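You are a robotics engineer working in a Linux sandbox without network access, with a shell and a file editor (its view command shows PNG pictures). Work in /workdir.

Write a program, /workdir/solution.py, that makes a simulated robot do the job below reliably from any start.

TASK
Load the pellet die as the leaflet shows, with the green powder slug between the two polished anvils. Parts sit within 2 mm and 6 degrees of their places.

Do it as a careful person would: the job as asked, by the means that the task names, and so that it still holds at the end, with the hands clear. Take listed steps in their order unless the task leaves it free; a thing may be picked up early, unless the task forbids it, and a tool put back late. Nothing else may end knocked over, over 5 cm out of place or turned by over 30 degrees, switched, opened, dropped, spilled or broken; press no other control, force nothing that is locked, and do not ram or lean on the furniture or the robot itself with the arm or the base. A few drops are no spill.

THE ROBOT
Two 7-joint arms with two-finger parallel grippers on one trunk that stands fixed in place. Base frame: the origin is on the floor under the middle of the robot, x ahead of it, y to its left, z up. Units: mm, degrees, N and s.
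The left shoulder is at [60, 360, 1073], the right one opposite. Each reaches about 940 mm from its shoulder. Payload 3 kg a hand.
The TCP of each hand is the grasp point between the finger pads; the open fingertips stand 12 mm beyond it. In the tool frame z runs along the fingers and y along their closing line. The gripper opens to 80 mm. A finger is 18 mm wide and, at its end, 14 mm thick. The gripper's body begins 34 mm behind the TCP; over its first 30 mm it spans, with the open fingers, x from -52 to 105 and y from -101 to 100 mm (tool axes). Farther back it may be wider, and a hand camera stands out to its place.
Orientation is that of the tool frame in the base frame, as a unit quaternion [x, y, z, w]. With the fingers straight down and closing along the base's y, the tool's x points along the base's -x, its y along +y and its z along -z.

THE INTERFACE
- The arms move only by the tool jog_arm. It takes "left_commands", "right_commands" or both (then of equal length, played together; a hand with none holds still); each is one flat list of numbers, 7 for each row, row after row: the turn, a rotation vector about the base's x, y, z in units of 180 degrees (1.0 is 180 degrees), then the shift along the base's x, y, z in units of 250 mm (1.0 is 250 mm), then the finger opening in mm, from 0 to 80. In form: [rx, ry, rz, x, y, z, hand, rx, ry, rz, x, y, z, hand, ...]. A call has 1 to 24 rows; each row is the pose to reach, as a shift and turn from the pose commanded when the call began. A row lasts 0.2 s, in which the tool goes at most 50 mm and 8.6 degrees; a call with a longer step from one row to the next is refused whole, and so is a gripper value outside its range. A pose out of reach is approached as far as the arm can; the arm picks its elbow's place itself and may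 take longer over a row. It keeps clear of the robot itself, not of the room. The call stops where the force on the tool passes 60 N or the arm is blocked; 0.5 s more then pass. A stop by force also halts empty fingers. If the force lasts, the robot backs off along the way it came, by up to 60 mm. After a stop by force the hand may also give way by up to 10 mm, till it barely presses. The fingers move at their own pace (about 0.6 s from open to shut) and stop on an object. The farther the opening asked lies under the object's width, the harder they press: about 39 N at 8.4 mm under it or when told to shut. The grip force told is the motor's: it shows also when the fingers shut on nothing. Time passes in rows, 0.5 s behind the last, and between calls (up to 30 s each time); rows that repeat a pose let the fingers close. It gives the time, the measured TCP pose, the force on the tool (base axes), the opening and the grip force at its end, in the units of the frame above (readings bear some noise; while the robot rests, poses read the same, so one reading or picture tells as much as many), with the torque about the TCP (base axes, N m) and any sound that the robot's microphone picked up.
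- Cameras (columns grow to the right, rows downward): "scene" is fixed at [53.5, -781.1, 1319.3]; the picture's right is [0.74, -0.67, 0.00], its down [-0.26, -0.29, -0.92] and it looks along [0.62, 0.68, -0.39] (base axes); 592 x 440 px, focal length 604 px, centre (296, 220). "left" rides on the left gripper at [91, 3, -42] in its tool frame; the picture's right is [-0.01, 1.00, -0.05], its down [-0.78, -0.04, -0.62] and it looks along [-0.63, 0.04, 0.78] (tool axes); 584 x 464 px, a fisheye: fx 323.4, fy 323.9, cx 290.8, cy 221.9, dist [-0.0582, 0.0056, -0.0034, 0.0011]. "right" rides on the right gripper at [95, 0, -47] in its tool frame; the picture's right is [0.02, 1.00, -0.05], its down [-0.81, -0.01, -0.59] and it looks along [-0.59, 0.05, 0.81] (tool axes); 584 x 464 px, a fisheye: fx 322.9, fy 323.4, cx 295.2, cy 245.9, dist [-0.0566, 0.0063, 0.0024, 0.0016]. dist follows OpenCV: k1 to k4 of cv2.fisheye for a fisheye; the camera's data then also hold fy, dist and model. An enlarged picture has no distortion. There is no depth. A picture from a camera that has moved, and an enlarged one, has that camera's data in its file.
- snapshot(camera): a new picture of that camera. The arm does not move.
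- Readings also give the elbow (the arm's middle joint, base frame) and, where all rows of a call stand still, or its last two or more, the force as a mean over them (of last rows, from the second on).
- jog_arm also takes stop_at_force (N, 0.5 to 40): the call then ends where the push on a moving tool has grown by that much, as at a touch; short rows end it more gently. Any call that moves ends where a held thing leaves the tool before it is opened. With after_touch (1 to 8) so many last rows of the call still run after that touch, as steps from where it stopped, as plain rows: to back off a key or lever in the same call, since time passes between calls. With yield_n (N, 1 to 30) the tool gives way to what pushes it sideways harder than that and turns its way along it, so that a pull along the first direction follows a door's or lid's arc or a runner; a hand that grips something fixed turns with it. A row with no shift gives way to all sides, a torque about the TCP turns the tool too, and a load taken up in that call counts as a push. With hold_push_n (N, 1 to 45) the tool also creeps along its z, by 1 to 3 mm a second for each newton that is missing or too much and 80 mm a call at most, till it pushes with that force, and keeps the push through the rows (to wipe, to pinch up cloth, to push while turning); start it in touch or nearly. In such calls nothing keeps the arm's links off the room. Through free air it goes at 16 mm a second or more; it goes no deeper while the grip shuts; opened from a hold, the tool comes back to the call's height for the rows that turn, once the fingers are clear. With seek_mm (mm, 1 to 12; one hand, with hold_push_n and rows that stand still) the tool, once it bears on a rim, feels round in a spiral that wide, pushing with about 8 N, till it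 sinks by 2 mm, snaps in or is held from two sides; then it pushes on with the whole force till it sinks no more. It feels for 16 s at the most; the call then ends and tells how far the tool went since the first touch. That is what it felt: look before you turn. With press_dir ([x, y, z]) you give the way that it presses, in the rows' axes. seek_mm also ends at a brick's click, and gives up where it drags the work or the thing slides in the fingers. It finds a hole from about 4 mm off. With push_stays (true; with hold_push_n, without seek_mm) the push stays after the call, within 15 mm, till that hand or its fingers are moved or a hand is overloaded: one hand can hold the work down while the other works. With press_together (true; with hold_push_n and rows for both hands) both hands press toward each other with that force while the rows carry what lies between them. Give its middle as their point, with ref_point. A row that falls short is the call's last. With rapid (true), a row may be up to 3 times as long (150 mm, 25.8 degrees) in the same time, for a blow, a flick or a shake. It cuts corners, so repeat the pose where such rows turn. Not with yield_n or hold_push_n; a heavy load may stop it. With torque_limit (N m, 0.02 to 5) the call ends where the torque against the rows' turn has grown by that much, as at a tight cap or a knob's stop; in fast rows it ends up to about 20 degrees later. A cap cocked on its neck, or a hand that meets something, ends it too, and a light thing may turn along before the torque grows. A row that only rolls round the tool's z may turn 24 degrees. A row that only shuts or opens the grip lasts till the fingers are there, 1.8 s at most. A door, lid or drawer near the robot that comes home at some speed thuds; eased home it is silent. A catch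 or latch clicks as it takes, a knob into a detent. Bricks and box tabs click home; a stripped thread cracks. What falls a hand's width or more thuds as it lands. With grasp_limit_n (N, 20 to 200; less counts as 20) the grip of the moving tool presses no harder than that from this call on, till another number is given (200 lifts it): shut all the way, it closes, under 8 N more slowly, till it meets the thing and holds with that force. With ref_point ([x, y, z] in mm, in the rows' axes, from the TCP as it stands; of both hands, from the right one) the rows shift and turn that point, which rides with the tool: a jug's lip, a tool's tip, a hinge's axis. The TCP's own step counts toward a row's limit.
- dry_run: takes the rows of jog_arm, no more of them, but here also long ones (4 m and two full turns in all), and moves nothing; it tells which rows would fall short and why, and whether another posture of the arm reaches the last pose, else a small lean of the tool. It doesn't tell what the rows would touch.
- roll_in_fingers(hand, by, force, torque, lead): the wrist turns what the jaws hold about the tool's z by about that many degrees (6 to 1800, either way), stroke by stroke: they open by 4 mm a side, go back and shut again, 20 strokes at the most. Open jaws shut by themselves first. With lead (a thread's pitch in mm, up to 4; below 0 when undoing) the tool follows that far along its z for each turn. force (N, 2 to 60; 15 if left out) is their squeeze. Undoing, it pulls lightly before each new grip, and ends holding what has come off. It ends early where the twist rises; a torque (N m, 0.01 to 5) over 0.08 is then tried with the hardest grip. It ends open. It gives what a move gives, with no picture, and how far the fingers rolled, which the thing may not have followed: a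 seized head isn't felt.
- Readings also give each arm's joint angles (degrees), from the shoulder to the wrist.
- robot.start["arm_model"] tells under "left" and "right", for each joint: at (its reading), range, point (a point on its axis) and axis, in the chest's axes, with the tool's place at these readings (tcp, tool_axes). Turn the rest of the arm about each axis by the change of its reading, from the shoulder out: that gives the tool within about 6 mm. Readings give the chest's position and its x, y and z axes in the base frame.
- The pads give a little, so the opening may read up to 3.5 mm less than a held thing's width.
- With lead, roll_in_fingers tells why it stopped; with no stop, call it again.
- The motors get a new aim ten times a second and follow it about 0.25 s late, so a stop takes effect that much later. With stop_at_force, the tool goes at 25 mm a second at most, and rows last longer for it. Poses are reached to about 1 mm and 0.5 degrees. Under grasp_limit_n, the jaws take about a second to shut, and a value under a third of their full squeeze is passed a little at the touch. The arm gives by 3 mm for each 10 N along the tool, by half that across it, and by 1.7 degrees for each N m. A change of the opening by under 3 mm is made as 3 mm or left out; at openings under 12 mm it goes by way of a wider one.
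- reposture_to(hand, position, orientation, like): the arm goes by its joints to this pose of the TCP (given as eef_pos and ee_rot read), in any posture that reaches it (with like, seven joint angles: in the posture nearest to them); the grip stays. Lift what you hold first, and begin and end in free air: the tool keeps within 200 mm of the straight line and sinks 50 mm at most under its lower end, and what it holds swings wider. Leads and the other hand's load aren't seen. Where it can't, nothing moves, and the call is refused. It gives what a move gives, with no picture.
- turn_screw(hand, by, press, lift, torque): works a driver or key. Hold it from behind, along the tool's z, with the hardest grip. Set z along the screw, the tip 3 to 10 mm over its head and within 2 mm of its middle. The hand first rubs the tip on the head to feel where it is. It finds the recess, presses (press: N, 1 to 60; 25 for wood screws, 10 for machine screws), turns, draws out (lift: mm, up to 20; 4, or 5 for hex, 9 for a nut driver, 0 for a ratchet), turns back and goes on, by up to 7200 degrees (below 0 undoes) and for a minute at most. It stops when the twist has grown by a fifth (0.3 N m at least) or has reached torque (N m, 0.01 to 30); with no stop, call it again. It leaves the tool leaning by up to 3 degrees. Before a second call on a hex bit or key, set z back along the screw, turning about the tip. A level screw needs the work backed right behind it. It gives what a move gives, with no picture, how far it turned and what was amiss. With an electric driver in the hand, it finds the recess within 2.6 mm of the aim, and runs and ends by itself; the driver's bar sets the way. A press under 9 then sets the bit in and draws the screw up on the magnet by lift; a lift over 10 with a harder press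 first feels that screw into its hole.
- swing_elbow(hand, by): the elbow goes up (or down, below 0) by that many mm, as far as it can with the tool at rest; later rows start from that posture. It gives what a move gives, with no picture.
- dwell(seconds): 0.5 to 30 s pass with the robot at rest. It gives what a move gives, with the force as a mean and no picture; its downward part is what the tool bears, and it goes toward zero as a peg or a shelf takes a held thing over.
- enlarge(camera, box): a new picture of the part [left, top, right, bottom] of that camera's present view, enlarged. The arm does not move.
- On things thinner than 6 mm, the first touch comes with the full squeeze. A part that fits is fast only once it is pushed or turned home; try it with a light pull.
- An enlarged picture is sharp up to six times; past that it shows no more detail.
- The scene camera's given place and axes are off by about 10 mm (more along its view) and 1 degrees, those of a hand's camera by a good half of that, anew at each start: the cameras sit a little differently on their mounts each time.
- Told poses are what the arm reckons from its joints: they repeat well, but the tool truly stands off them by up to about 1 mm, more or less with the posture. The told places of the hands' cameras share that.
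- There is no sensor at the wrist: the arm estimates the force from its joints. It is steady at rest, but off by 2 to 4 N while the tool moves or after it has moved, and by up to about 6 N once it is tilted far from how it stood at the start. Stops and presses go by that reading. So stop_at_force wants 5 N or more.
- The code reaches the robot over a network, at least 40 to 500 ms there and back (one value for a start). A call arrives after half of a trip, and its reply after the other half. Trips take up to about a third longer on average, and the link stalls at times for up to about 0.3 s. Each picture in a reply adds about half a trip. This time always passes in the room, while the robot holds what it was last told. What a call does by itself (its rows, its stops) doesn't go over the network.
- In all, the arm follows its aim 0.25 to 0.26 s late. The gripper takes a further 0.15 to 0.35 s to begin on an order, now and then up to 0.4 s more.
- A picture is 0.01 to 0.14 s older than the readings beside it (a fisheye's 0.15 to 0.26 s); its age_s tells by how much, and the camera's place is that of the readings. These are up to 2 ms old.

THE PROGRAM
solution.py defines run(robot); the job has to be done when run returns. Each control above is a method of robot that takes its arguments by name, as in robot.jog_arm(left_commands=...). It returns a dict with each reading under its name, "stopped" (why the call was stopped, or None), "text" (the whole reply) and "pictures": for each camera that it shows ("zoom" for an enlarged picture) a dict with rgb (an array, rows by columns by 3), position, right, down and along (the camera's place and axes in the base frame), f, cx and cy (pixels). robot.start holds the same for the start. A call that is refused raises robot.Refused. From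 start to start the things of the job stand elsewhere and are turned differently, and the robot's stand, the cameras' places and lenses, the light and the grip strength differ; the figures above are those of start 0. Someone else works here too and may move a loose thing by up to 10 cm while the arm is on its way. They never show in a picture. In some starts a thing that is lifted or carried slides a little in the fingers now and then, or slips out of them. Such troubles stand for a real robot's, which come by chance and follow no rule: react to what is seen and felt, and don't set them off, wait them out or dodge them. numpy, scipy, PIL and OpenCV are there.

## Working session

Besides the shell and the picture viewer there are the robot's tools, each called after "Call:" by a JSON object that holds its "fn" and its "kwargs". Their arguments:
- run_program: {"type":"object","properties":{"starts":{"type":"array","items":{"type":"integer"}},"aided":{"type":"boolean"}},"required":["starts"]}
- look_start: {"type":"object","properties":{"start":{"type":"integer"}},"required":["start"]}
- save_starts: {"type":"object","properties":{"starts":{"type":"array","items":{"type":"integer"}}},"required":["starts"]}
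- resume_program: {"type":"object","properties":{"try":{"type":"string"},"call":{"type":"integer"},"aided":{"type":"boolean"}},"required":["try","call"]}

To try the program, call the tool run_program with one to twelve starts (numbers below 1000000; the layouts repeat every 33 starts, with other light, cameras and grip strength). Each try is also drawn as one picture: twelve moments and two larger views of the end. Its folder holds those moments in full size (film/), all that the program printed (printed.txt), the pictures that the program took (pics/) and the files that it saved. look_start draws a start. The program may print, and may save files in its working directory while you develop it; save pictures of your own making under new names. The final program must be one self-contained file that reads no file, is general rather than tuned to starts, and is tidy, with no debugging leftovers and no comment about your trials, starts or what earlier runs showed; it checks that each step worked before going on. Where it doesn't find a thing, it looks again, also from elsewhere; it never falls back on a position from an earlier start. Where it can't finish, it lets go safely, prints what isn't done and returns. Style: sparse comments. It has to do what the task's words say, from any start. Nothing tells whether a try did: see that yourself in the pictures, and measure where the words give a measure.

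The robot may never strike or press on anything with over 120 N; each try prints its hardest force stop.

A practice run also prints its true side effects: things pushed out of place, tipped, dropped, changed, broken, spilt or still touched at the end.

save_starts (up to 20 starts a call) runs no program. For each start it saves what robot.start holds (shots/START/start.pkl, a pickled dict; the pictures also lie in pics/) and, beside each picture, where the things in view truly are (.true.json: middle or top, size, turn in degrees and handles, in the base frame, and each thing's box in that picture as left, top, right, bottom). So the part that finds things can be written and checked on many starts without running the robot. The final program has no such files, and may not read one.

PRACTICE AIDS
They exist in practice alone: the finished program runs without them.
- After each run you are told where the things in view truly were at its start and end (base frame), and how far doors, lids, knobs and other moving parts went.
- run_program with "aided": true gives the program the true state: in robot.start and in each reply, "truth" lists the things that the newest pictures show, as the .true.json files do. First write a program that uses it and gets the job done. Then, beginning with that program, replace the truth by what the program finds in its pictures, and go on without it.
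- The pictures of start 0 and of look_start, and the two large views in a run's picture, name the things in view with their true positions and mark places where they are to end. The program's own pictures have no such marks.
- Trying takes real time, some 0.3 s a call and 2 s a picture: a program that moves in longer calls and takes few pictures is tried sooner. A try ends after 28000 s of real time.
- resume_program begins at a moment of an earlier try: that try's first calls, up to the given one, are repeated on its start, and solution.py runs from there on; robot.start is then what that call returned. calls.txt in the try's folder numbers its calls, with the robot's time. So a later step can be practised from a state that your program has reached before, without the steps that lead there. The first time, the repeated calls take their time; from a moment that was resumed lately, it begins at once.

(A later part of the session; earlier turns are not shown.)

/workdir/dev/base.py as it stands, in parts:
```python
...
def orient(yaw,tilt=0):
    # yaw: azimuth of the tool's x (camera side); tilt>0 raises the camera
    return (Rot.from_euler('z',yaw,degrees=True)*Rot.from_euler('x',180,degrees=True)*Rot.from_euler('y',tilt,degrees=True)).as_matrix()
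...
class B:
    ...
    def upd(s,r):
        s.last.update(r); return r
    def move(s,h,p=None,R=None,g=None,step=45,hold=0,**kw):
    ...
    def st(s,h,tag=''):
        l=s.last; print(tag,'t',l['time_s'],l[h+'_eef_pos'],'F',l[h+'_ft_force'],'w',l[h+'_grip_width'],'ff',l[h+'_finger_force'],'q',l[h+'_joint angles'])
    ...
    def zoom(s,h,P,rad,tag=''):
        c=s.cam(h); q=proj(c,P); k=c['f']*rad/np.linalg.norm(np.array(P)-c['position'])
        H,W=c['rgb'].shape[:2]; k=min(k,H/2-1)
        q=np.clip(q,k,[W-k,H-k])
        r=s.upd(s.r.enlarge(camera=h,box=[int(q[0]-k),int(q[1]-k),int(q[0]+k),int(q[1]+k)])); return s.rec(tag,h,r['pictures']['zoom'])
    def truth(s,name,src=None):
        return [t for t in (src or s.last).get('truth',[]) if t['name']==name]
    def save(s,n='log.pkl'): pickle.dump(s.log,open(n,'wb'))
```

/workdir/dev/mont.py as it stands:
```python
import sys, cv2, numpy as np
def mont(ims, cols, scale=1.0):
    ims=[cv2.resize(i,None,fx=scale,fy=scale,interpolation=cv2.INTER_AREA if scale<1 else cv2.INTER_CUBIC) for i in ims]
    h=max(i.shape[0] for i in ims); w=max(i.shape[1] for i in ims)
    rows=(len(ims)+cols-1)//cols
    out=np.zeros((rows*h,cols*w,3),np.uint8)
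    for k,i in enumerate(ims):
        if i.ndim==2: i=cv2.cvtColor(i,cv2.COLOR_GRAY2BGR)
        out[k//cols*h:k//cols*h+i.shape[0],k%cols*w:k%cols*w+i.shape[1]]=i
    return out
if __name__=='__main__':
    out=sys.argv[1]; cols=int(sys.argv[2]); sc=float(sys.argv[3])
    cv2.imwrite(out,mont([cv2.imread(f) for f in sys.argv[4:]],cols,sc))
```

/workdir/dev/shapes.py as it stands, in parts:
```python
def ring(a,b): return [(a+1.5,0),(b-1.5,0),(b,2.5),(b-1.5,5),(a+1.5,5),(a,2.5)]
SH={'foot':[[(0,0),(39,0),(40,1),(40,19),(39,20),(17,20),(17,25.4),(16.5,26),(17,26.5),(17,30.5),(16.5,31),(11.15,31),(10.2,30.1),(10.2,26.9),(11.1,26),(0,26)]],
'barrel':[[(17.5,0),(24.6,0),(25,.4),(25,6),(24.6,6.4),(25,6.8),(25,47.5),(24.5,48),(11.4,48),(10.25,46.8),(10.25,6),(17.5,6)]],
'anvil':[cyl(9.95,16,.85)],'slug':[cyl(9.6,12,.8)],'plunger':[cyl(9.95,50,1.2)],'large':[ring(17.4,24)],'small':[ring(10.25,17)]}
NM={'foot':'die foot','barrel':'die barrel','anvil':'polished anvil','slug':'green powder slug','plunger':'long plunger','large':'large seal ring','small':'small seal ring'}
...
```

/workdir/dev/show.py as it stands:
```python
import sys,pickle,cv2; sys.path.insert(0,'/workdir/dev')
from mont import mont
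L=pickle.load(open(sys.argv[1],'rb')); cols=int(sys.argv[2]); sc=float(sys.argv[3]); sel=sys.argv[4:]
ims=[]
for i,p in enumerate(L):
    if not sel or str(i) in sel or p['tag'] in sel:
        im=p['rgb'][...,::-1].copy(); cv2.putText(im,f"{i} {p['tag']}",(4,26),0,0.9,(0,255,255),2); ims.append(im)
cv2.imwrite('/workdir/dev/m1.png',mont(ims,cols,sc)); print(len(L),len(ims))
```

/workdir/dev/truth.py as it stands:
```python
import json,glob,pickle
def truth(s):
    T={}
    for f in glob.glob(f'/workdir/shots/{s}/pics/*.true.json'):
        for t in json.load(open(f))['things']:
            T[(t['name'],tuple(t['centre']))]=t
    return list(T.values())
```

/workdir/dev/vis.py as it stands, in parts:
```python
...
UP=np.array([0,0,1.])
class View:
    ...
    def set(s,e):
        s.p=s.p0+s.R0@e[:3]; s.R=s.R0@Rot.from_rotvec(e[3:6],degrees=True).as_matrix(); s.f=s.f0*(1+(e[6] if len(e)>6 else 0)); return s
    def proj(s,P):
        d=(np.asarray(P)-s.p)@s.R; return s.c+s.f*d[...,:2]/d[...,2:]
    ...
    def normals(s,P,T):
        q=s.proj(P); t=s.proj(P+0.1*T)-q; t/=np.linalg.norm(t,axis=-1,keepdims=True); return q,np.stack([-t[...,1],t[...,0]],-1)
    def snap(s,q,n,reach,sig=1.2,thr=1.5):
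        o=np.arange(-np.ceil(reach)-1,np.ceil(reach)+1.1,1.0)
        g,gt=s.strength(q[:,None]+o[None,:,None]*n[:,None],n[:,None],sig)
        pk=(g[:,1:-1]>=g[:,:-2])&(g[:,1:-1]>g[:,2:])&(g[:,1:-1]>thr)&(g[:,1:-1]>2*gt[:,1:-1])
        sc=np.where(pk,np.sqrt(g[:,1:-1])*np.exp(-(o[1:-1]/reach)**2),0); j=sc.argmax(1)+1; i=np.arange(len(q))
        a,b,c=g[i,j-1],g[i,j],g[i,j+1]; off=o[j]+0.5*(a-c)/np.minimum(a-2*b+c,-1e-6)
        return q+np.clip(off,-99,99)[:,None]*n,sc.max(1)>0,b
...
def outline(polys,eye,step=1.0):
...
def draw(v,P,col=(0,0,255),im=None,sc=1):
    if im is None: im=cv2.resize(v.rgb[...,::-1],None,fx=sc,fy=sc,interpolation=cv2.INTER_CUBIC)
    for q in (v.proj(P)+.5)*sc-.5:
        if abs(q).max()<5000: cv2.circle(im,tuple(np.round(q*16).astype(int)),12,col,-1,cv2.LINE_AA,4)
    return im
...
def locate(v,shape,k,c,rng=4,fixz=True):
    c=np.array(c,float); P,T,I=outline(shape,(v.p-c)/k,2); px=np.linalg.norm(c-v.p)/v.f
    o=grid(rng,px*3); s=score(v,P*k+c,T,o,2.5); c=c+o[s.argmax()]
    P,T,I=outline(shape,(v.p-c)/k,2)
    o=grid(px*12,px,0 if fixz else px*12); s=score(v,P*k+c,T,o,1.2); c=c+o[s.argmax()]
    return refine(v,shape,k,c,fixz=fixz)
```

View /workdir/dev/m1.png

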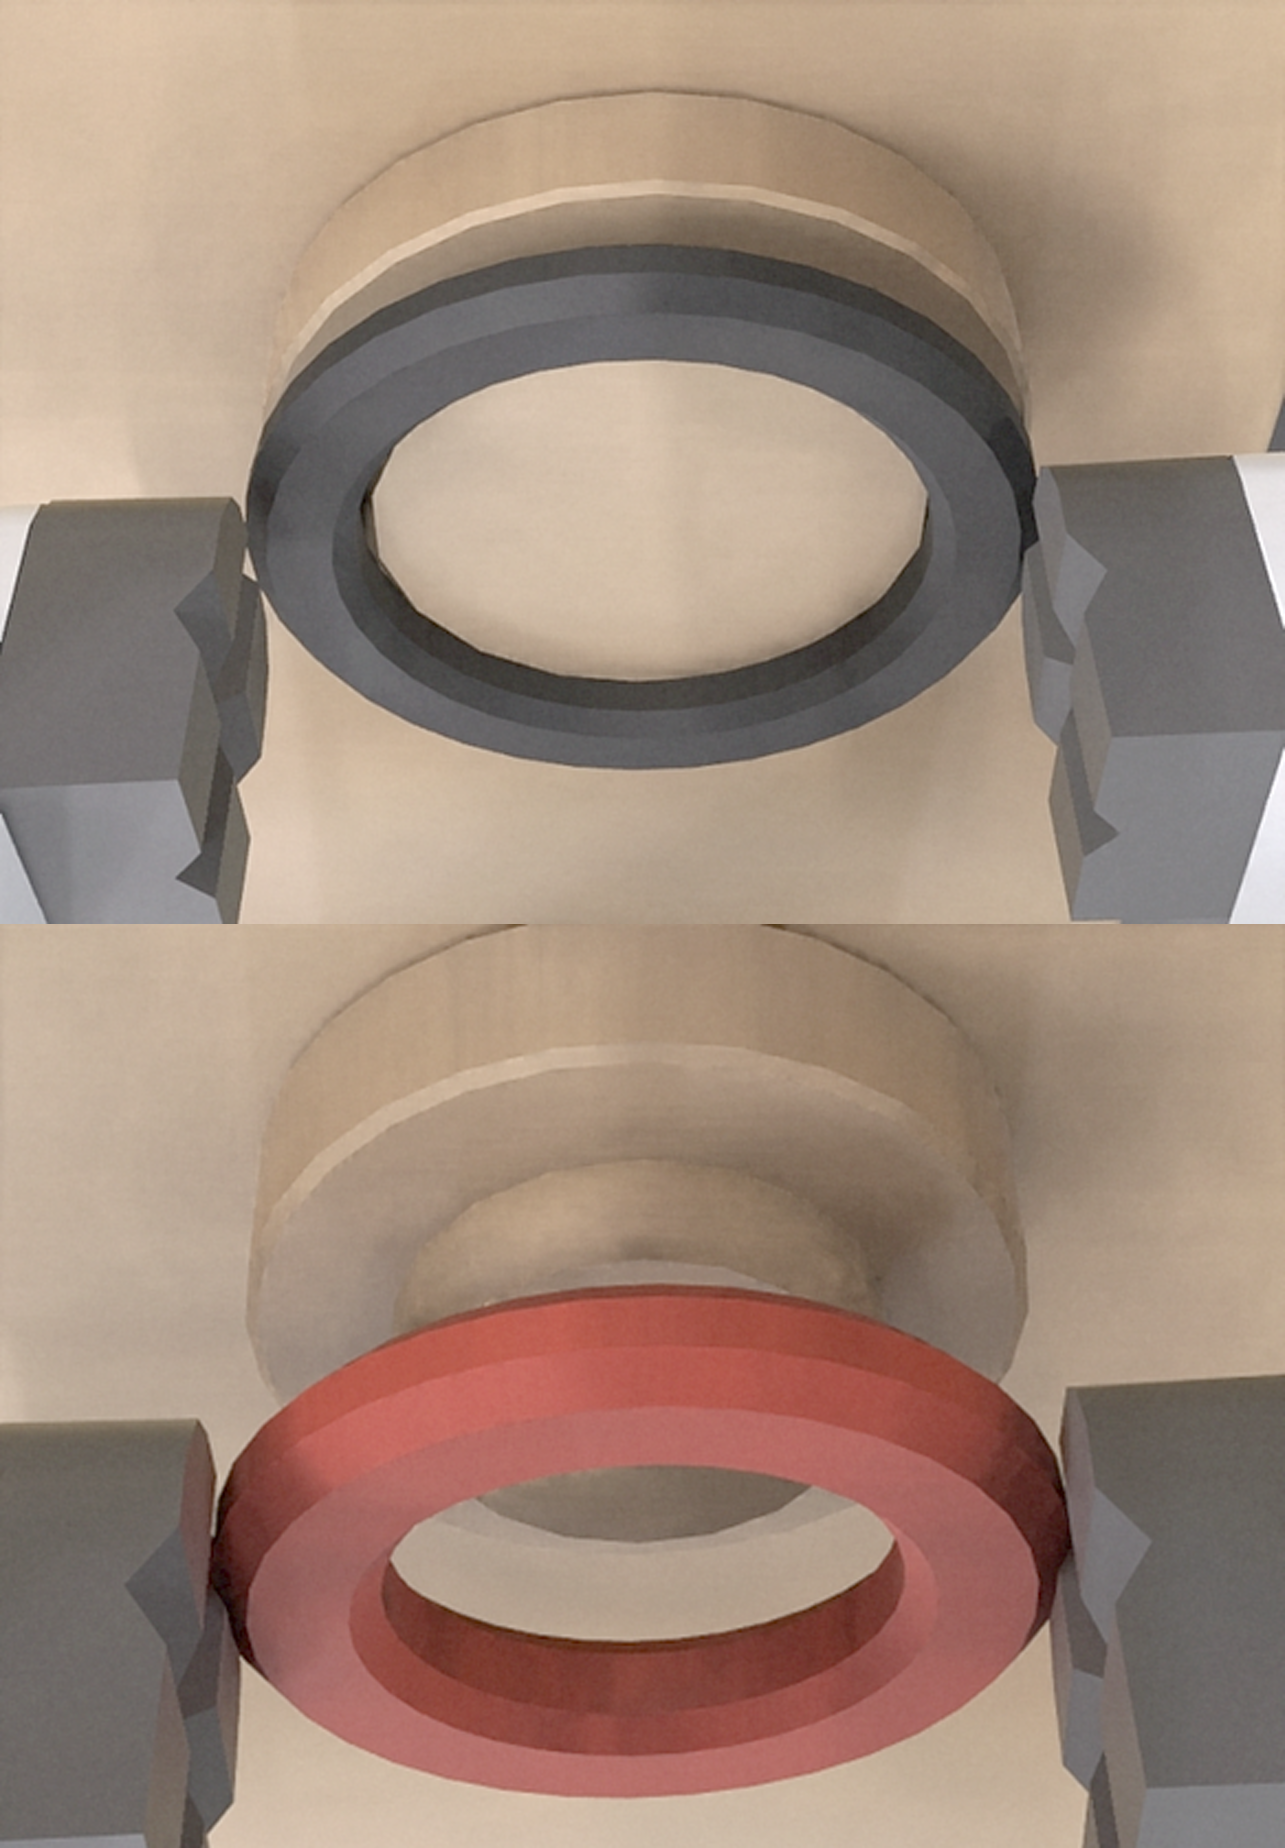

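```bash
cd /workdir && cat > dev/t4.py <<'E'
import sys,pickle; sys.path.insert(0,'dev')
from vis import *; from mont import mont
exec(open('dev/shapes.py').read())
np.set_printoptions(precision=2,suppress=True,linewidth=170)
L=pickle.load(open('runs/010_start0/log.pkl','rb'))
e=np.array([-4.18,2.9,-15.13,.04,.4,-.46]); k=.95
def ring(a,b,z=8,c=1.4): return [(a+c,z),(b-c,z),(b,z+c),(b,z+5-c),(b-c,z+5),(a+c,z+5),(a,z+5-c),(a,z+c)]
def ped(R,r): return [(0,0),(R,0),(R,7.4),(R-.6,8),(r,8),(r,11),(r-1,12),(0,12)]
ims=[]
for sh,idx,c in (([ped(24,16.6),ring(17.4,24)],(0,2,4,5,7),[661.5,262.3,858.9]),([ped(17,9.6),ring(10.3,17)],(31,32,33,34),[660,176,858.9]),([ped(17,9.6)],(23,),[660,178,858.9])):
  for i in idx:
    v=View(L[i]).set(e); cc,sc=locate(v,sh,k,c,2); prof=np.array([p for q in sh for p in q],float)
    P,Tn,I=outline(sh,(v.p-cc)/k,.5); q,nn=v.normals(P*k+cc,Tn); m,ok,st=v.snap(q,nn,4,1,1.0); ok&=Tn[:,2]==0
    a=np.arctan2(P[:,1],P[:,0]); out=[]
    for j in np.unique(I[ok]):
        w=ok&(I==j)
        if w.sum()>25: out.append(np.r_[prof[j],least_squares(lambda x:((v.proj(np.c_[x[0]*np.cos(a[w]),x[0]*np.sin(a[w]),0*a[w]+x[1]]*k+cc)-m[w])*nn[w]).sum(1),prof[j],loss='cauchy',f_scale=.5).x,w.sum()/(I==j).sum()])
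    print(i,cc,sc); print(np.array(out).T)
  ims.append(draw(v,P[::2]*k+cc,(0,255,0)))
cv2.imwrite('dev/m1.png',mont(ims,3,1))
E
python dev/t4.py
```

```text
0 [661.75 262.68 858.9 ] 0.7136886102403344
[[24.   24.   23.4  16.6  15.6  22.6  24.   24.   22.6  18.8  17.4  17.4 ]
 [ 0.    7.4   8.   11.   12.    8.    9.4  11.6  13.   13.   11.6   9.4 ]
 [24.1  23.44 23.83 16.9  15.51 22.89 23.98 24.01 22.49 18.68 17.29 16.92]
 [-0.54  6.75  9.18 11.26 11.84  8.21  9.39 11.46 13.05 13.04 11.67 10.93]
 [ 0.62  1.    0.85  0.84  0.7   1.    1.    0.99  0.96  0.93  1.    0.88]]
2 [661.39 261.43 858.9 ] 0.6742976066597295
[[24.   24.   23.4  16.6  15.6  22.6  24.   24.   22.6  18.8  17.4  17.4 ]
 [ 0.    7.4   8.   11.   12.    8.    9.4  11.6  13.   13.   11.6   9.4 ]
 [24.25 23.57 23.6  16.88 15.6  23.07 23.79 24.02 22.48 18.65 17.21 17.13]
 [-0.34  6.95  8.9  11.28 11.95  8.41  9.18 11.49 12.96 12.95 11.62 10.44]
 [ 0.65  0.98  0.74  0.92  0.53  1.    1.    1.    0.98  0.95  0.94  0.88]]
4 [660.96 261.07 858.9 ] 0.610223642172524
[[24.   24.   23.4  16.6  15.6  22.6  24.   24.   22.6  18.8  17.4 ]
 [ 0.    7.4   8.   11.   12.    8.    9.4  11.6  13.   13.   11.6 ]
 [24.16 23.62 23.56 16.77 15.87 22.19 23.96 24.01 22.47 18.68 17.13]
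 [-0.47  7.06  8.67 11.23 12.34  7.52  9.37 11.5  12.92 12.94 11.6 ]
 [ 0.72  0.96  0.8   0.91  0.61  1.    0.99  0.9   0.95  0.88  0.97]]
5 [661.06 261.29 858.9 ] 0.7314715359828142
[[24.   24.   23.4  16.6  15.6  22.6  24.   24.   22.6  18.8  17.4  17.4 ]
 [ 0.    7.4   8.   11.   12.    8.    9.4  11.6  13.   13.   11.6   9.4 ]
 [23.94 23.35 23.46 16.88 15.93 22.54 23.82 23.91 22.4  18.58 17.09 16.63]
 [-0.74  6.86  8.68 11.37 12.42  7.89  9.26 11.4  12.95 12.92 11.63 11.44]
 [ 0.85  0.98  0.83  0.88  0.68  1.    0.99  0.96  0.97  0.92  0.96  0.9 ]]
7 [661.2 261.1 858.9] 0.6452304394426581
[[24.   24.   23.4  16.6  15.6  22.6  24.   24.   22.6  18.8  17.4  17.4 ]
 [ 0.    7.4   8.   11.   12.    8.    9.4  11.6  13.   13.   11.6   9.4 ]
 [24.19 23.61 23.42 16.78 15.88 22.03 23.97 24.04 22.49 18.69 17.14 17.12]
 [-0.48  7.09  8.59 11.29 12.39  7.41  9.37 11.53 12.97 12.97 11.64 10.62]
 [ 0.82  0.95  0.84  0.91  0.66  1.    0.99  0.98  0.98  0.94  0.92  0.9 ]]
31 [659.29 175.03 858.9 ] 0.713128038897893
[[17.   17.   16.4   9.6   8.6  15.6  17.   17.   15.6  11.7  10.3 ]
 [ 0.    7.4   8.   11.   12.    8.    9.4  11.6  13.   13.   11.6 ]
 [16.95 16.86 16.36  9.7   8.68 16.59 16.94 16.97 15.45 11.52 10.21]
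 [-0.14  7.31  7.91 10.94 12.15  9.04  9.34 11.41 12.89 12.87 11.55]
 [ 0.71  0.66  0.99  0.88  0.71  1.    0.99  0.91  0.99  0.97  1.  ]]
32 [658.85 175.04 858.9 ] 0.6532905296950241
[[17.   17.   16.4   9.6   8.6  15.6  17.   17.   15.6  11.7  10.3 ]
 [ 0.    7.4   8.   11.   12.    8.    9.4  11.6  13.   13.   11.6 ]
 [17.02 16.86 16.24  9.69  8.64 16.5  16.91 16.95 15.42 11.53 10.21]
 [-0.01  7.34  7.78 10.91 12.16  8.93  9.3  11.37 12.84 12.84 11.57]
 [ 0.73  0.77  0.96  0.83  0.69  1.    1.    0.88  0.93  0.88  1.  ]]
33 [658.92 174.92 858.9 ] 0.6365105008077544
[[17.   17.   16.4   9.6   8.6  15.6  17.   17.   15.6  11.7  10.3 ]
 [ 0.    7.4   8.   11.   12.    8.    9.4  11.6  13.   13.   11.6 ]
 [16.95 16.8  16.25  9.67  8.63 16.51 16.72 16.91 15.39 11.49 10.2 ]
 [-0.09  7.28  7.82 10.92 12.16  8.96  9.14 11.35 12.82 12.82 11.55]
 [ 0.73  0.74  1.    0.91  0.71  1.    1.    0.86  0.96  0.93  1.  ]]
34 [659.   174.92 858.9 ] 0.657051282051282
[[17.   17.   16.4   9.6   8.6  15.6  17.   17.   15.6  11.7  10.3 ]
 [ 0.    7.4   8.   11.   12.    8.    9.4  11.6  13.   13.   11.6 ]
 [16.86 16.96 16.23  9.68  8.69 16.46 16.78 16.95 15.42 11.52 10.24]
 [-0.18  7.53  7.77 10.99 12.13  8.9   9.19 11.38 12.86 12.84 11.59]
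 [ 0.76  0.68  0.99  0.83  0.7   1.    1.    0.91  0.97  0.93  1.  ]]
23 [658.88 177.7  858.9 ] 0.3802083333333333
[[17.   17.   16.4   9.6   9.6   8.6 ]
 [ 0.    7.4   8.    8.   11.   12.  ]
 [16.98 16.97 16.41  9.49  9.74  8.67]
 [-0.09  7.45  8.    7.63 11.18 12.23]
 [ 0.54  0.66  0.75  0.66  0.52  0.58]]
```

View /workdir/dev/m1.png

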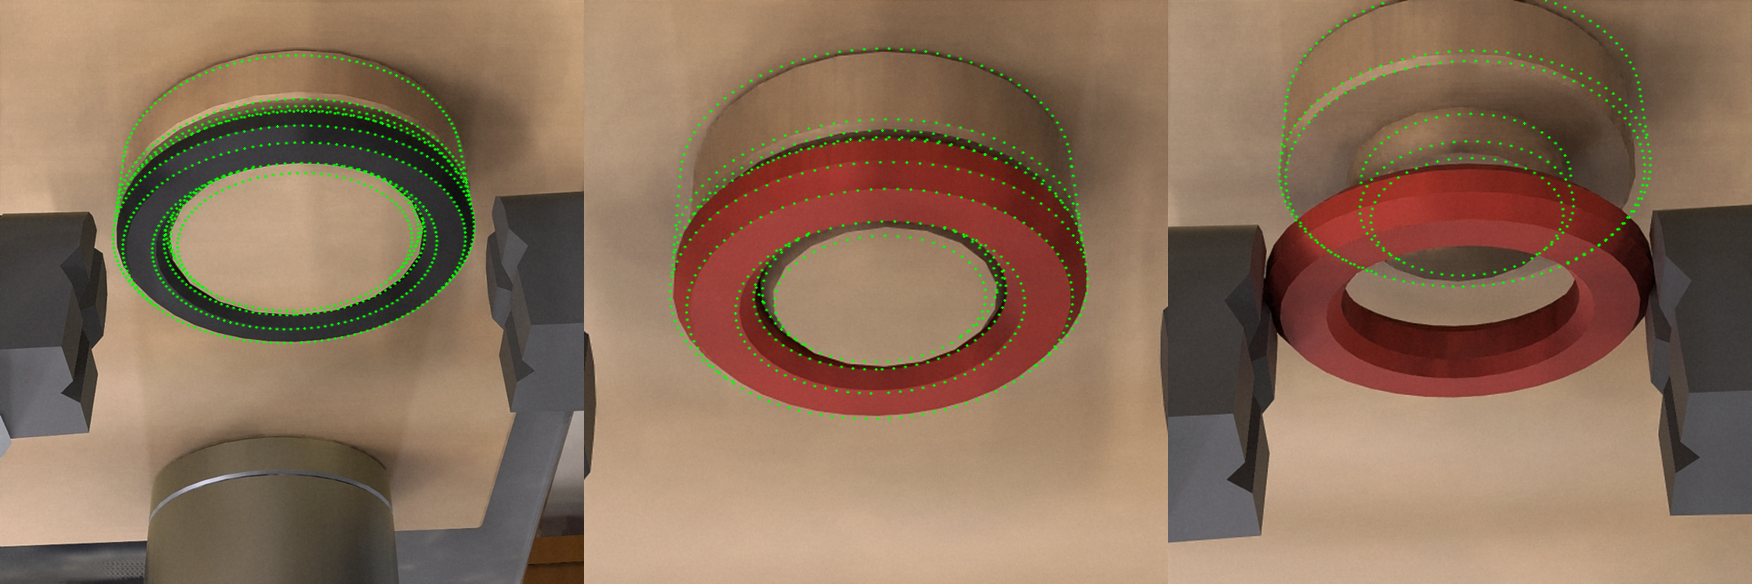

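```bash
cd /workdir && python - <<'E'
s=open('dev/shapes.py').read()
s=s.replace("def ring(a,b): return [(a+1.5,0),(b-1.5,0),(b,2.5),(b-1.5,5),(a+1.5,5),(a,2.5)]","def ring(a,b): return [(a+1.4,0),(b-1.5,0),(b,1.45),(b,3.55),(b-1.5,5),(a+1.4,5),(a,3.6),(a,1.4)]").replace('ring(17.4,24)','ring(17.25,24)')
open('dev/shapes.py','w').write(s)
E
cat > dev/arm.py <<'E'
class Arm:
    def __init__(s,b,h): s.b=b; s.h=h; s.p=b.p(h).copy(); s.R=b.R(h); s.g=80
    def rows(s,poses,g=None,**kw):
        if g is not None: s.g=g
        for i in range(0,len(poses),24):
            part=poses[i:i+24]; out=[]
            for p,R in part: out+=list(Rot.from_matrix(R@s.R.T).as_rotvec()/np.pi)+list((np.array(p)-s.p)/250)+[s.g]
            r=s.b.upd(s.b.r.jog_arm(**{s.h+'_commands':[float(x) for x in out]},**kw)); s.p,s.R=np.array(part[-1][0],float),part[-1][1]
            if r['stopped']: s.p=s.b.p(s.h); s.R=s.b.R(s.h); print('   STOP',r['stopped'][:90]); break
        return r
    def go(s,p=None,R=None,step=45,hold=0,n=1,**kw):
        p=s.p if p is None else np.array(p,float); R=s.R if R is None else R; w=Rot.from_matrix(R@s.R.T).as_rotvec()
        n=int(max(n,np.ceil(np.linalg.norm(p-s.p)/step),np.ceil(np.degrees(np.linalg.norm(w))/8)))
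        return s.rows([(s.p+(p-s.p)*min(i,n)/n,Rot.from_rotvec(w*min(i,n)/n).as_matrix()@s.R) for i in range(1,n+1+hold)],**kw)
    def wf(s): return (s.b.last[s.h+'_grip_width'],s.b.last[s.h+'_finger_force'],s.b.last[s.h+'_ft_force'][2])
E
cat > dev/exp4.py <<'E'
np.set_printoptions(precision=2,suppress=True,linewidth=170)
def run(robot):
    b=B(robot)
    try: go(b,robot)
    finally: b.save()
def go(b,robot):
    h='left'; k=.95; e=np.array([-4.18,2.9,-15.13,.04,.4,-.46]); zb=858.9
    b.mount[h]=(b.mount[h][0]+b.mount[h][1]@e[:3],b.mount[h][1]@Rot.from_rotvec(e[3:],degrees=True).as_matrix())
    b.move('right',[350,-450,1200]); a=Arm(b,h)
    a.go([660,200,960])
    def tr(n): return [(t['name'][:9],t['centre'],t['tilt'],t.get('yaw')) for nn in (NM[n],'die parts board') for t in b.truth(nn)]
    C={}
    def attempt(n,tip,dx,g,amp,rate,R=orient(180,0)):
        if n not in C: C[n]=np.array(b.truth(NM[n],robot.start)[0]['centre']); C[n][2]=zb+8*k
        c=C[n]; r=max(r for r,z in SH[n][0])*k; off=UP*(12+tip)+R[:,0]*dx
        a.go(c+off+UP*12,R,hold=1,g=round(2*r+8))
        v=View(b.zoom(h,c+UP*2,r*1.3,'top')).set(e); c,sc=locate(v,SH[n],k,c,3); C[n]=c; t0=tr(n)
        a.go(c+off,step=5,hold=1); er=b.p(h)-c-off
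        a.go(g=g,hold=3); w1=a.wf(); p0=a.p.copy(); m=c+UP*2.4; poses=[]
        for j in range(int(4/rate)):
            Q=Rot.from_rotvec(R[:,0]*amp*[1,1,-1,-1][j%4],degrees=True).as_matrix(); poses.append((m+Q@(p0-m)+UP*rate*(j+1),Q@R))
        a.rows(poses); w2=a.wf(); z2=b.p(h)[2]-p0[2]
        b.zoom(h,c+UP*4,r*1.4,'mid'); t1=tr(n)
        a.go(p0+UP*4,R,step=1); a.go(p0+UP*8,R,step=2,hold=1)
        b.zoom(h,c+UP*6,r*1.4,n); up=tr(n)[0][1][2]
        print(n,'tip',tip,'dx',dx,'g',g,'amp',amp,'rate',rate,'c',c,sc.round(2),er,'|',w1,'->',w2,z2.round(1),a.wf(),'\n    ',t0,'\n    ',t1,'\n    ',tr(n),'UP' if up>873 and tr(n)[1][1][2]<861 else '')
        if up>872: a.go(a.p+UP*(872-up),step=1,hold=1)
        a.go(g=round(2*r+8),hold=3); a.go(c+UP*24,R,step=5); a.go(g=round(2*r-11),hold=3)
        b.zoom(h,c+UP*4,r*1.4,'rel'); t1=tr(n); out=[]
        for z in (7,6,5,4,3): a.go(c+UP*(12+z),step=1,hold=2); out.append((round(b.p(h)[2]-12-c[2],1),b.last['left_mean force'][2]))
        a.go(c+UP*24,step=5); print('     released',t1,np.array(out).T.tolist())
    for dx,g,amp,rate in ((0,44,3,.2),(0,43,3,.2),(0,42,3,.2),(0,44,5,.3),(5,43,3,.2),(0,45,3,.2)): attempt('large',1.0,dx,g,amp,rate)
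    for dx,g,amp,rate in ((0,31,3,.2),(0,30,3,.2),(0,29,4,.2)): attempt('small',1.0,dx,g,amp,rate)
E
cat dev/base.py dev/vis.py dev/shapes.py dev/arm.py dev/exp4.py > solution.py
```

```text
(no output)
```

Call:
{"fn": "run_program", "kwargs": {"starts": [0], "aided": true}}

```text
start 0: the program crashed; ended at 81 s after 64 calls; force stops 0; side effects: die seal is still touched; picture: runs/012_start0/film.png
truly, at the start (base frame, mm): die foot middle [674.0, -72.0, 864.0], turned -161.0 degrees; large seal ring middle [661.0, 263.0, 869.0], turned -4.0 degrees; polished anvil middle [629.0, 105.0, 866.0], turned -113.0 degrees; die barrel middle [762.0, 256.0, 881.0], turned 99.0 degrees; green powder slug middle [667.0, 59.0, 864.0], turned -169.0 degrees; polished anvil middle [728.0, 99.0, 866.0], turned -60.0 degrees; long plunger middle [716.0, 31.0, 882.0], turned -51.0 degrees; small seal ring middle [658.0, 180.0, 869.0], turned -7.0 degrees; die leaflet middle [686.0, -392.0, 982.0], turned -90.0 degrees; die parts board middle [700.0, 147.0, 860.0], turned -92.0 degrees; balance power switch middle [907.0, 251.0, 895.0], turned to -7.0 degrees (shut -7.0, open 7.0); balance tare button middle [909.0, 122.0, 896.0], slid to -0.0 (shut 0.0, open 3.0); chalk suspension tube middle [875.0, -228.0, 902.0], turned -90.0 degrees; chalk suspension tube middle [876.0, -305.0, 902.0], turned -90.0 degrees; hot plate stirrer speed dial middle [896.0, -123.0, 902.0], turned to 101.3 degrees (shut 0.0, open 240.0)
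truly, at the end (base frame, mm): die foot middle [674.0, -72.0, 864.0], turned -161.0 degrees; large seal ring middle [662.0, 263.0, 869.0], turned -2.0 degrees; polished anvil middle [629.0, 105.0, 866.0], turned -114.0 degrees; die barrel middle [763.0, 255.0, 881.0], turned 98.0 degrees; green powder slug middle [667.0, 58.0, 864.0], turned -169.0 degrees; polished anvil middle [728.0, 98.0, 866.0], turned -60.0 degrees; long plunger middle [715.0, 30.0, 882.0], turned -52.0 degrees; small seal ring middle [659.0, 179.0, 869.0], turned -5.0 degrees; die parts board middle [701.0, 146.0, 860.0], turned -92.0 degrees; balance power switch middle [907.0, 251.0, 895.0], turned to -7.0 degrees (shut -7.0, open 7.0); balance tare button middle [909.0, 122.0, 896.0], slid to -0.0 (shut 0.0, open 3.0); main bench first top drawer middle [773.0, 40.0, 677.0], slid to 0.0 (shut 0.0, open 370.0); glass rod middle [839.0, -45.0, 853.0], turned -90.0 degrees; balance middle [1002.0, 186.0, 883.0], turned -90.0 degrees; hot plate stirrer heat dial middle [895.0, -26.0, 902.0], turned to 200.2 degrees (shut 0.0, open 240.0); balance pan middle [1041.0, 187.0, 927.0], slid to -0.0 (shut -1.0, open 6.0)
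truly, parts that move: balance power switch turns from -7 (shut) to 7 (open) degrees: -7 at the start, -7 to -7 on the way, -7 at the end; balance tare button slides from 0 (shut) to 3 (open) mm: -0 at the start, -0 to -0 on the way, -0 at the end; hot plate stirrer speed dial turns from 0 (shut) to 240 (open) degrees: 101.3 at the start, 101.3 to 101.3 on the way, 101.3 at the end; hot plate stirrer heat dial turns from 0 (shut) to 240 (open) degrees: 200.2 at the start, 200.2 to 200.2 on the way, 200.2 at the end; main bench first top drawer slides from 0 (shut) to 370 (open) mm: 0 at the start, 0 to 0 on the way, 0 at the end; hot plate stirrer power switch turns from -7 (shut) to 7 (open) degrees: -7 at the start, -7 to -7 on the way, -7 at the end; balance pan slides from -1 (shut) to 6 (open) mm: -0 at the start, -0 to -0 on the way, -0 at the end
8, 2.0) -> (42.9, 0.0, 0.5) 5.1 (42.9, 0.1, 0.0) 
     [('large sea', [662.0, 263.0, 869.0], 0, -2.0), ('die parts', [701.0, 146.0, 860.0], 0, -92.0)] 
     [('large sea', [662.0, 263.0, 869.0], 0, -2.0), ('die parts', [701.0, 147.0, 860.0], 0, -92.0)] 
     [('large sea', [662.0, 263.0, 869.0], 0, -2.0), ('die parts', [701.0, 147.0, 860.0], 0, -92.0)] 
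     released [('large sea', [662.0, 263.0, 869.0], 0, -2.0), ('die parts', [701.0, 147.0, 860.0], 0, -92.0)] [[6.9, 6.0, 5.5, 5.3, 5.2], [0.68, 0.12, 2.18, 5.01, 4.86]]
   STOP stopped in row 14 (left hand): the held thing left the tool; the commanded pose is now the
large tip 1.0 dx 0 g 42 amp 3 rate 0.2 c [661.46 262.37 866.5 ] 0.7 [ 0.04 -0.27 -0.3 ] | (45.1, 11.4, 3.0) -> (41.3, 0.1, 2.0) 4.9 (41.6, 0.1, -0.4) 
     [('large sea', [662.0, 263.0, 869.0], 0, -2.0), ('die parts', [701.0, 147.0, 860.0], 0, -92.0)] 
     [('large sea', [662.0, 263.0, 869.0], 0, -2.0), ('die parts', [701.0, 146.0, 860.0], 0, -92.0)] 
     [('large sea', [662.0, 263.0, 869.0], 0, -2.0), ('die parts', [701.0, 146.0, 860.0], 0, -92.0)] 
     released [('large sea', [662.0, 263.0, 869.0], 0, -2.0), ('die parts', [701.0, 146.0, 860.0], 0, -92.0)] [[7.1, 6.1, 5.2, 5.1, 5.0], [1.34, 2.07, 2.2, 4.13, 6.57]]
Traceback (most recent call last):
  File "solution.py", line 177, in run
    try: go(b,robot)
         ~~^^^^^^^^^
  File "solution.py", line 205, in go
    for dx,g,amp,rate in ((0,44,3,.2),(0,43,3,.2),(0,42,3,.2),(0,44,5,.3),(5,43,3,.2),(0,45,3,.2)): attempt('large',1.0,dx,g,amp,rate)
                                                                                                    ~~~~~~~^^^^^^^^^^^^^^^^^^^^^^^^^^^
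  File "solution.py", line 195, in attempt
    a.rows(poses); w2=a.wf(); z2=b.p(h)[2]-p0[2]
    ~~~~~~^^^^^^^
  File "solution.py", line 166, in rows
    r=s.b.upd(s.b.r.jog_arm(**{s.h+'_commands':[float(x) for x in out]},**kw)); s.p,s.R=np.array(part[-1][0],float),part[-1][1]
              ~~~~~~~~~~~~~^^^^^^^^^^^^^^^^^^^^^^^^^^^^^^^^^^^^^^^^^^^^^^^^^^
Refused: row 3 steps farther than a row can; nothing moved
```

```bash
cd /workdir && head -20 runs/012_start0/printed.txt; python dev/show.py runs/012_start0/log.pkl 4 0.6 0 1 5 9
```

```text
   STOP stopped in row 11 (left hand): the held thing left the tool; the commanded pose is now the
large tip 1.0 dx 0 g 44 amp 3 rate 0.2 c [661.31 262.37 866.5 ] 0.82 [-0.41  0.13  0.3 ] | (45.4, 4.8, 1.7) -> (44.5, 2.3, 2.6) 3.4 (44.2, 0.0, -1.5) 
     [('large sea', [661.0, 263.0, 869.0], 0, -4.0), ('die parts', [700.0, 147.0, 860.0], 0, -92.0)] 
     [('large sea', [662.0, 263.0, 869.0], 0, -2.0), ('die parts', [701.0, 147.0, 860.0], 0, -92.0)] 
     [('large sea', [662.0, 263.0, 869.0], 0, -2.0), ('die parts', [701.0, 146.0, 860.0], 0, -92.0)] 
     released [('large sea', [662.0, 263.0, 869.0], 0, -2.0), ('die parts', [701.0, 146.0, 860.0], 0, -92.0)] [[6.9, 6.2, 5.5, 5.4, 5.4], [1.66, 1.94, 2.52, 4.4, 6.76]]
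   STOP stopped in row 14 (left hand): the held thing left the tool; the commanded pose is now the
large tip 1.0 dx 0 g 43 amp 3 rate 0.2 c [661.04 262.09 866.5 ] 0.82 [-0.64  0.41 -0.2 ] | (45.1, 7.8, 2.0) -> (42.9, 0.0, 0.5) 5.1 (42.9, 0.1, 0.0) 
     [('large sea', [662.0, 263.0, 869.0], 0, -2.0), ('die parts', [701.0, 146.0, 860.0], 0, -92.0)] 
     [('large sea', [662.0, 263.0, 869.0], 0, -2.0), ('die parts', [701.0, 147.0, 860.0], 0, -92.0)] 
     [('large sea', [662.0, 263.0, 869.0], 0, -2.0), ('die parts', [701.0, 147.0, 860.0], 0, -92.0)] 
     released [('large sea', [662.0, 263.0, 869.0], 0, -2.0), ('die parts', [701.0, 147.0, 860.0], 0, -92.0)] [[6.9, 6.0, 5.5, 5.3, 5.2], [0.68, 0.12, 2.18, 5.01, 4.86]]
   STOP stopped in row 14 (left hand): the held thing left the tool; the commanded pose is now the
large tip 1.0 dx 0 g 42 amp 3 rate 0.2 c [661.46 262.37 866.5 ] 0.7 [ 0.04 -0.27 -0.3 ] | (45.1, 11.4, 3.0) -> (41.3, 0.1, 2.0) 4.9 (41.6, 0.1, -0.4) 
     [('large sea', [662.0, 263.0, 869.0], 0, -2.0), ('die parts', [701.0, 147.0, 860.0], 0, -92.0)] 
     [('large sea', [662.0, 263.0, 869.0], 0, -2.0), ('die parts', [701.0, 146.0, 860.0], 0, -92.0)] 
     [('large sea', [662.0, 263.0, 869.0], 0, -2.0), ('die parts', [701.0, 146.0, 860.0], 0, -92.0)] 
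     released [('large sea', [662.0, 263.0, 869.0], 0, -2.0), ('die parts', [701.0, 146.0, 860.0], 0, -92.0)] [[7.1, 6.1, 5.2, 5.1, 5.0], [1.34, 2.07, 2.2, 4.13, 6.57]]
Traceback (most recent call last):
13 4
```

View /workdir/dev/m1.png

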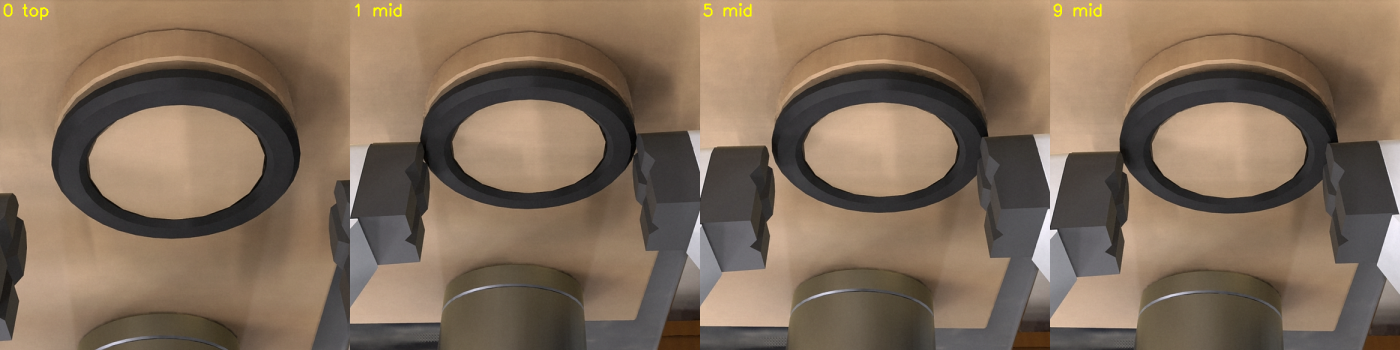

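```bash
cd /workdir && python - <<'E'
import sys; sys.path.insert(0,'dev')
from truth import truth
import numpy as np
for s in range(36):
    T={t['name']:t for t in truth(s)}
    try:
        b=T['die parts board']; l=T['large seal ring']; m=T['small seal ring']
        print(s,b['centre'],b['size'],b['yaw'],b['foot_top_z'],'| L',l['centre'],l['foot_top_z'],(l['yaw']-b['yaw'])%360,l['tilt'],'| S',m['foot_top_z'],(m['yaw']-b['yaw'])%360,m['tilt'],'dR %.0f'%np.hypot(b['centre'][0]-60,b['centre'][1]+360))
    except KeyError as e: print(s,e)
E
cat > dev/exp5.py <<'E'
np.set_printoptions(precision=2,suppress=True,linewidth=170)
def run(robot):
    b=B(robot)
    try: go(b,robot)
    finally: b.save()
def go(b,robot):
    h='left'; k=.95; e=np.array([-4.18,2.9,-15.13,.04,.4,-.46]); zb=858.9
    b.mount[h]=(b.mount[h][0]+b.mount[h][1]@e[:3],b.mount[h][1]@Rot.from_rotvec(e[3:],degrees=True).as_matrix())
    a=Arm(b,h); o=Arm(b,'right')
    a.go([660,262,1000],orient(90)); o.go([600,-100,1100],orient(270)); r=o.go([685,120,1000],g=0); r=o.go([685,120,zb+20]); print(r['text'][:200]); b.st('right')
    o.go([685,120,zb+12-10],step=2,hold=2); b.st('right')
    def tr(n): return [(t['name'][:9],t['centre'],t['tilt'],t.get('yaw')) for nn in (NM[n],'die parts board') for t in b.truth(nn)]
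    C={}
    def attempt(n,tip,dx,g,R=orient(90,0)):
        if n not in C: C[n]=np.array(b.truth(NM[n],robot.start)[0]['centre']); C[n][2]=zb+8*k
        c=C[n]; r=max(r for r,z in SH[n][0])*k; off=UP*(12+tip)+R[:,0]*dx
        a.go(c+off+UP*12,R,hold=1,g=round(2*r+8))
        v=View(b.zoom(h,c+UP*2,r*1.3,'top')).set(e); c,sc=locate(v,SH[n],k,c,3); C[n]=c; t0=tr(n)
        a.go(c+off,step=5,hold=1); er=b.p(h)-c-off
        a.go(g=g,hold=3); w1=a.wf(); out=[]
        for z in range(16):
            r2=a.go(c+off+UP*z,hold=2); out.append((z,round(b.p(h)[2]-12-c[2],1),b.last['left_mean force'][2],b.last['right_ft_force'][2],*a.wf()[:2]))
            if r2['stopped'] or out[-1][1]>7: break
        a.go(c+off+UP*8,R,step=2,hold=1)
        b.zoom(h,c+UP*6,r*1.4,n); up=tr(n)[0][1][2]
        print(n,'tip',tip,'dx',dx,'g',g,'c',c,sc.round(2),er,'|',w1,'->',a.wf(),'\n    ',t0,'\n    ',tr(n),'UP' if up>873 and tr(n)[1][1][2]<861 else ''); print(np.array(out).T)
        if up>872: a.go(a.p+UP*(872-up),step=1,hold=1)
        a.go(g=round(2*r+8),hold=3); a.go(c+UP*24,R,step=5); a.go(g=round(2*r-11),hold=3)
        b.zoom(h,c+UP*4,r*1.4,'rel'); t1=tr(n); out=[]
        for z in range(9,-5,-1): a.go(c+UP*(12+z),step=1,hold=2); out.append((round(b.p(h)[2]-12-c[2],1),b.last['left_mean force'][2]))
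        a.go(c+UP*24,step=5); print('     released',t1); print(np.array(out).T)
    for dx,g in ((0,43),(0,40),(0,37)): attempt('large',1.2,dx,g)
    for dx,g in ((0,30),(0,27)): attempt('small',1.2,dx,g)
E
cat dev/base.py dev/vis.py dev/shapes.py dev/arm.py dev/exp5.py > solution.py
```

```text
0 [700.0, 147.0, 860.0] [314.0, 162.0, 21.0] -92.0 [849.0, 870.0] | L [661.0, 263.0, 869.0] [867.0, 871.0] 88.0 0 | S [866.0, 871.0] 85.0 0 dR 816
1 [734.0, 47.0, 867.0] [283.0, 156.0, 23.0] -87.0 [855.0, 879.0] | L [687.0, 146.0, 877.0] [875.0, 880.0] 278.0 0 | S [875.0, 880.0] 90.0 0 dR 787
2 [735.0, 46.0, 855.0] [295.0, 157.0, 20.0] -99.0 [845.0, 866.0] | L [710.0, 159.0, 864.0] [862.0, 867.0] 97.0 0 | S [862.0, 867.0] 270.0 0 dR 788
3 [761.0, -13.0, 860.0] [297.0, 151.0, 21.0] -91.0 [850.0, 871.0] | L [724.0, 97.0, 870.0] [867.0, 872.0] 300.0 0 | S [867.0, 872.0] 95.0 0 dR 782
4 [730.0, 3.0, 863.0] [298.0, 155.0, 22.0] -92.0 [852.0, 874.0] | L [693.0, 114.0, 873.0] [870.0, 875.0] 273.0 0 | S [870.0, 875.0] 90.0 0 dR 762
5 'die parts board'
6 [754.0, 123.0, 870.0] [283.0, 149.0, 22.0] -96.0 [859.0, 881.0] | L [722.0, 232.0, 879.0] [876.0, 883.0] 251.0 1 | S [877.0, 882.0] 68.0 0 dR 846
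7 [778.0, 217.0, 871.0] [318.0, 150.0, 24.0] -99.0 [859.0, 883.0] | L [757.0, 339.0, 881.0] [879.0, 884.0] 267.0 0 | S [879.0, 883.0] 270.0 0 dR 921
8 [745.0, 230.0, 868.0] [300.0, 160.0, 20.0] -89.0 [858.0, 878.0] | L [701.0, 340.0, 877.0] [874.0, 880.0] 89.0 0 | S [874.0, 880.0] 284.0 0 dR 904
9 [682.0, 70.0, 863.0] [283.0, 161.0, 23.0] -97.0 [851.0, 874.0] | L [652.0, 180.0, 873.0] [870.0, 875.0] 271.0 0 | S [870.0, 875.0] 93.0 0 dR 756
10 [757.0, 248.0, 866.0] [309.0, 141.0, 24.0] -78.0 [854.0, 878.0] | L [698.0, 351.0, 876.0] [873.0, 879.0] 268.0 0 | S [873.0, 879.0] 253.0 0 dR 925
11 [779.0, 232.0, 870.0] [289.0, 150.0, 22.0] -93.0 [858.0, 881.0] | L [744.0, 340.0, 879.0] [877.0, 881.0] 274.0 0 | S [877.0, 881.0] 270.0 0 dR 931
12 [712.0, 152.0, 860.0] [310.0, 139.0, 20.0] -83.0 [849.0, 870.0] | L [661.0, 260.0, 869.0] [866.0, 871.0] 255.0 0 | S [866.0, 871.0] 274.0 0 dR 829
13 [767.0, 49.0, 860.0] [293.0, 141.0, 21.0] -80.0 [850.0, 870.0] | L [711.0, 148.0, 869.0] [867.0, 872.0] 283.0 0 | S [867.0, 872.0] 83.0 0 dR 817
14 [768.0, 71.0, 854.0] [281.0, 153.0, 22.0] -96.0 [843.0, 864.0] | L [738.0, 175.0, 863.0] [861.0, 866.0] 78.0 0 | S [861.0, 866.0] 265.0 0 dR 829
15 [712.0, 93.0, 854.0] [305.0, 155.0, 21.0] -80.0 [843.0, 864.0] | L [653.0, 198.0, 863.0] [860.0, 865.0] 272.0 0 | S [860.0, 865.0] 271.0 0 dR 794
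16 [718.0, 38.0, 862.0] [306.0, 154.0, 22.0] -84.0 [851.0, 873.0] | L [666.0, 145.0, 871.0] [869.0, 874.0] 77.0 0 | S [869.0, 874.0] 256.0 0 dR 769
17 [682.0, 159.0, 855.0] [298.0, 141.0, 22.0] -88.0 [844.0, 866.0] | L [641.0, 268.0, 864.0] [862.0, 867.0] 261.0 0 | S [862.0, 867.0] 101.0 0 dR 810
18 [756.0, -37.0, 856.0] [291.0, 148.0, 21.0] -103.0 [846.0, 867.0] | L [742.0, 76.0, 865.0] [863.0, 867.0] 108.0 0 | S [863.0, 867.0] 270.0 0 dR 767
19 [769.0, 225.0, 854.0] [317.0, 152.0, 23.0] -94.0 [843.0, 866.0] | L [738.0, 344.0, 864.0] [862.0, 867.0] 284.0 0 | S [862.0, 867.0] 270.0 0 dR 919
20 [711.0, 73.0, 863.0] [279.0, 152.0, 23.0] -83.0 [851.0, 874.0] | L [660.0, 171.0, 872.0] [870.0, 875.0] 61.0 0 | S [870.0, 875.0] 274.0 0 dR 782
21 [669.0, 114.0, 863.0] [287.0, 139.0, 22.0] -90.0 [852.0, 874.0] | L [632.0, 222.0, 872.0] [867.0, 878.0] 98.0 6 | S [870.0, 875.0] 108.0 0 dR 772
22 'die parts board'
23 [793.0, 123.0, 853.0] [319.0, 151.0, 21.0] -81.0 [843.0, 864.0] | L [734.0, 231.0, 863.0] [860.0, 865.0] 73.0 0 | S [860.0, 865.0] 254.0 0 dR 878
24 [766.0, -24.0, 865.0] [321.0, 146.0, 24.0] -97.0 [854.0, 877.0] | L [740.0, 98.0, 876.0] [873.0, 878.0] 73.0 0 | S [873.0, 878.0] 256.0 0 dR 782
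25 [759.0, 74.0, 864.0] [310.0, 147.0, 22.0] -73.0 [853.0, 876.0] | L [687.0, 171.0, 874.0] [872.0, 877.0] 268.0 0 | S [872.0, 876.0] 270.0 0 dR 823
26 [810.0, 208.0, 858.0] [310.0, 161.0, 21.0] -82.0 [847.0, 868.0] | L [752.0, 314.0, 867.0] [865.0, 870.0] 95.0 0 | S [865.0, 870.0] 270.0 0 dR 941
27 [764.0, 134.0, 867.0] [277.0, 159.0, 23.0] -93.0 [856.0, 878.0] | L [726.0, 236.0, 877.0] [874.0, 879.0] 71.0 0 | S [874.0, 879.0] 256.0 0 dR 860
28 'die parts board'
29 [688.0, 150.0, 869.0] [288.0, 151.0, 24.0] -105.0 [857.0, 880.0] | L [677.0, 265.0, 879.0] [876.0, 881.0] 94.0 0 | S [876.0, 881.0] 80.0 0 dR 809
30 [758.0, 105.0, 866.0] [320.0, 157.0, 21.0] -93.0 [856.0, 877.0] | L [722.0, 224.0, 876.0] [873.0, 878.0] 95.0 0 | S [873.0, 878.0] 281.0 0 dR 839
31 [788.0, 239.0, 867.0] [324.0, 156.0, 20.0] -81.0 [857.0, 877.0] | L [729.0, 350.0, 876.0] [873.0, 878.0] 91.0 0 | S [873.0, 878.0] 270.0 0 dR 943
32 [794.0, 170.0, 869.0] [310.0, 150.0, 23.0] -95.0 [858.0, 880.0] | L [764.0, 287.0, 879.0] [876.0, 882.0] 106.0 0 | S [876.0, 882.0] 93.0 0 dR 905
33 [700.0, 147.0, 860.0] [314.0, 162.0, 21.0] -92.0 [849.0, 870.0] | L [661.0, 263.0, 869.0] [867.0, 871.0] 88.0 0 | S [866.0, 871.0] 85.0 0 dR 816
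34 [734.0, 48.0, 867.0] [283.0, 156.0, 23.0] -87.0 [855.0, 879.0] | L [687.0, 146.0, 877.0] [875.0, 880.0] 278.0 0 | S [875.0, 880.0] 90.0 0 dR 788
35 [735.0, 46.0, 855.0] [295.0, 157.0, 20.0] -99.0 [845.0, 866.0] | L [710.0, 159.0, 864.0] [862.0, 867.0] 97.0 0 | S [862.0, 867.0] 270.0 0 dR 788
```

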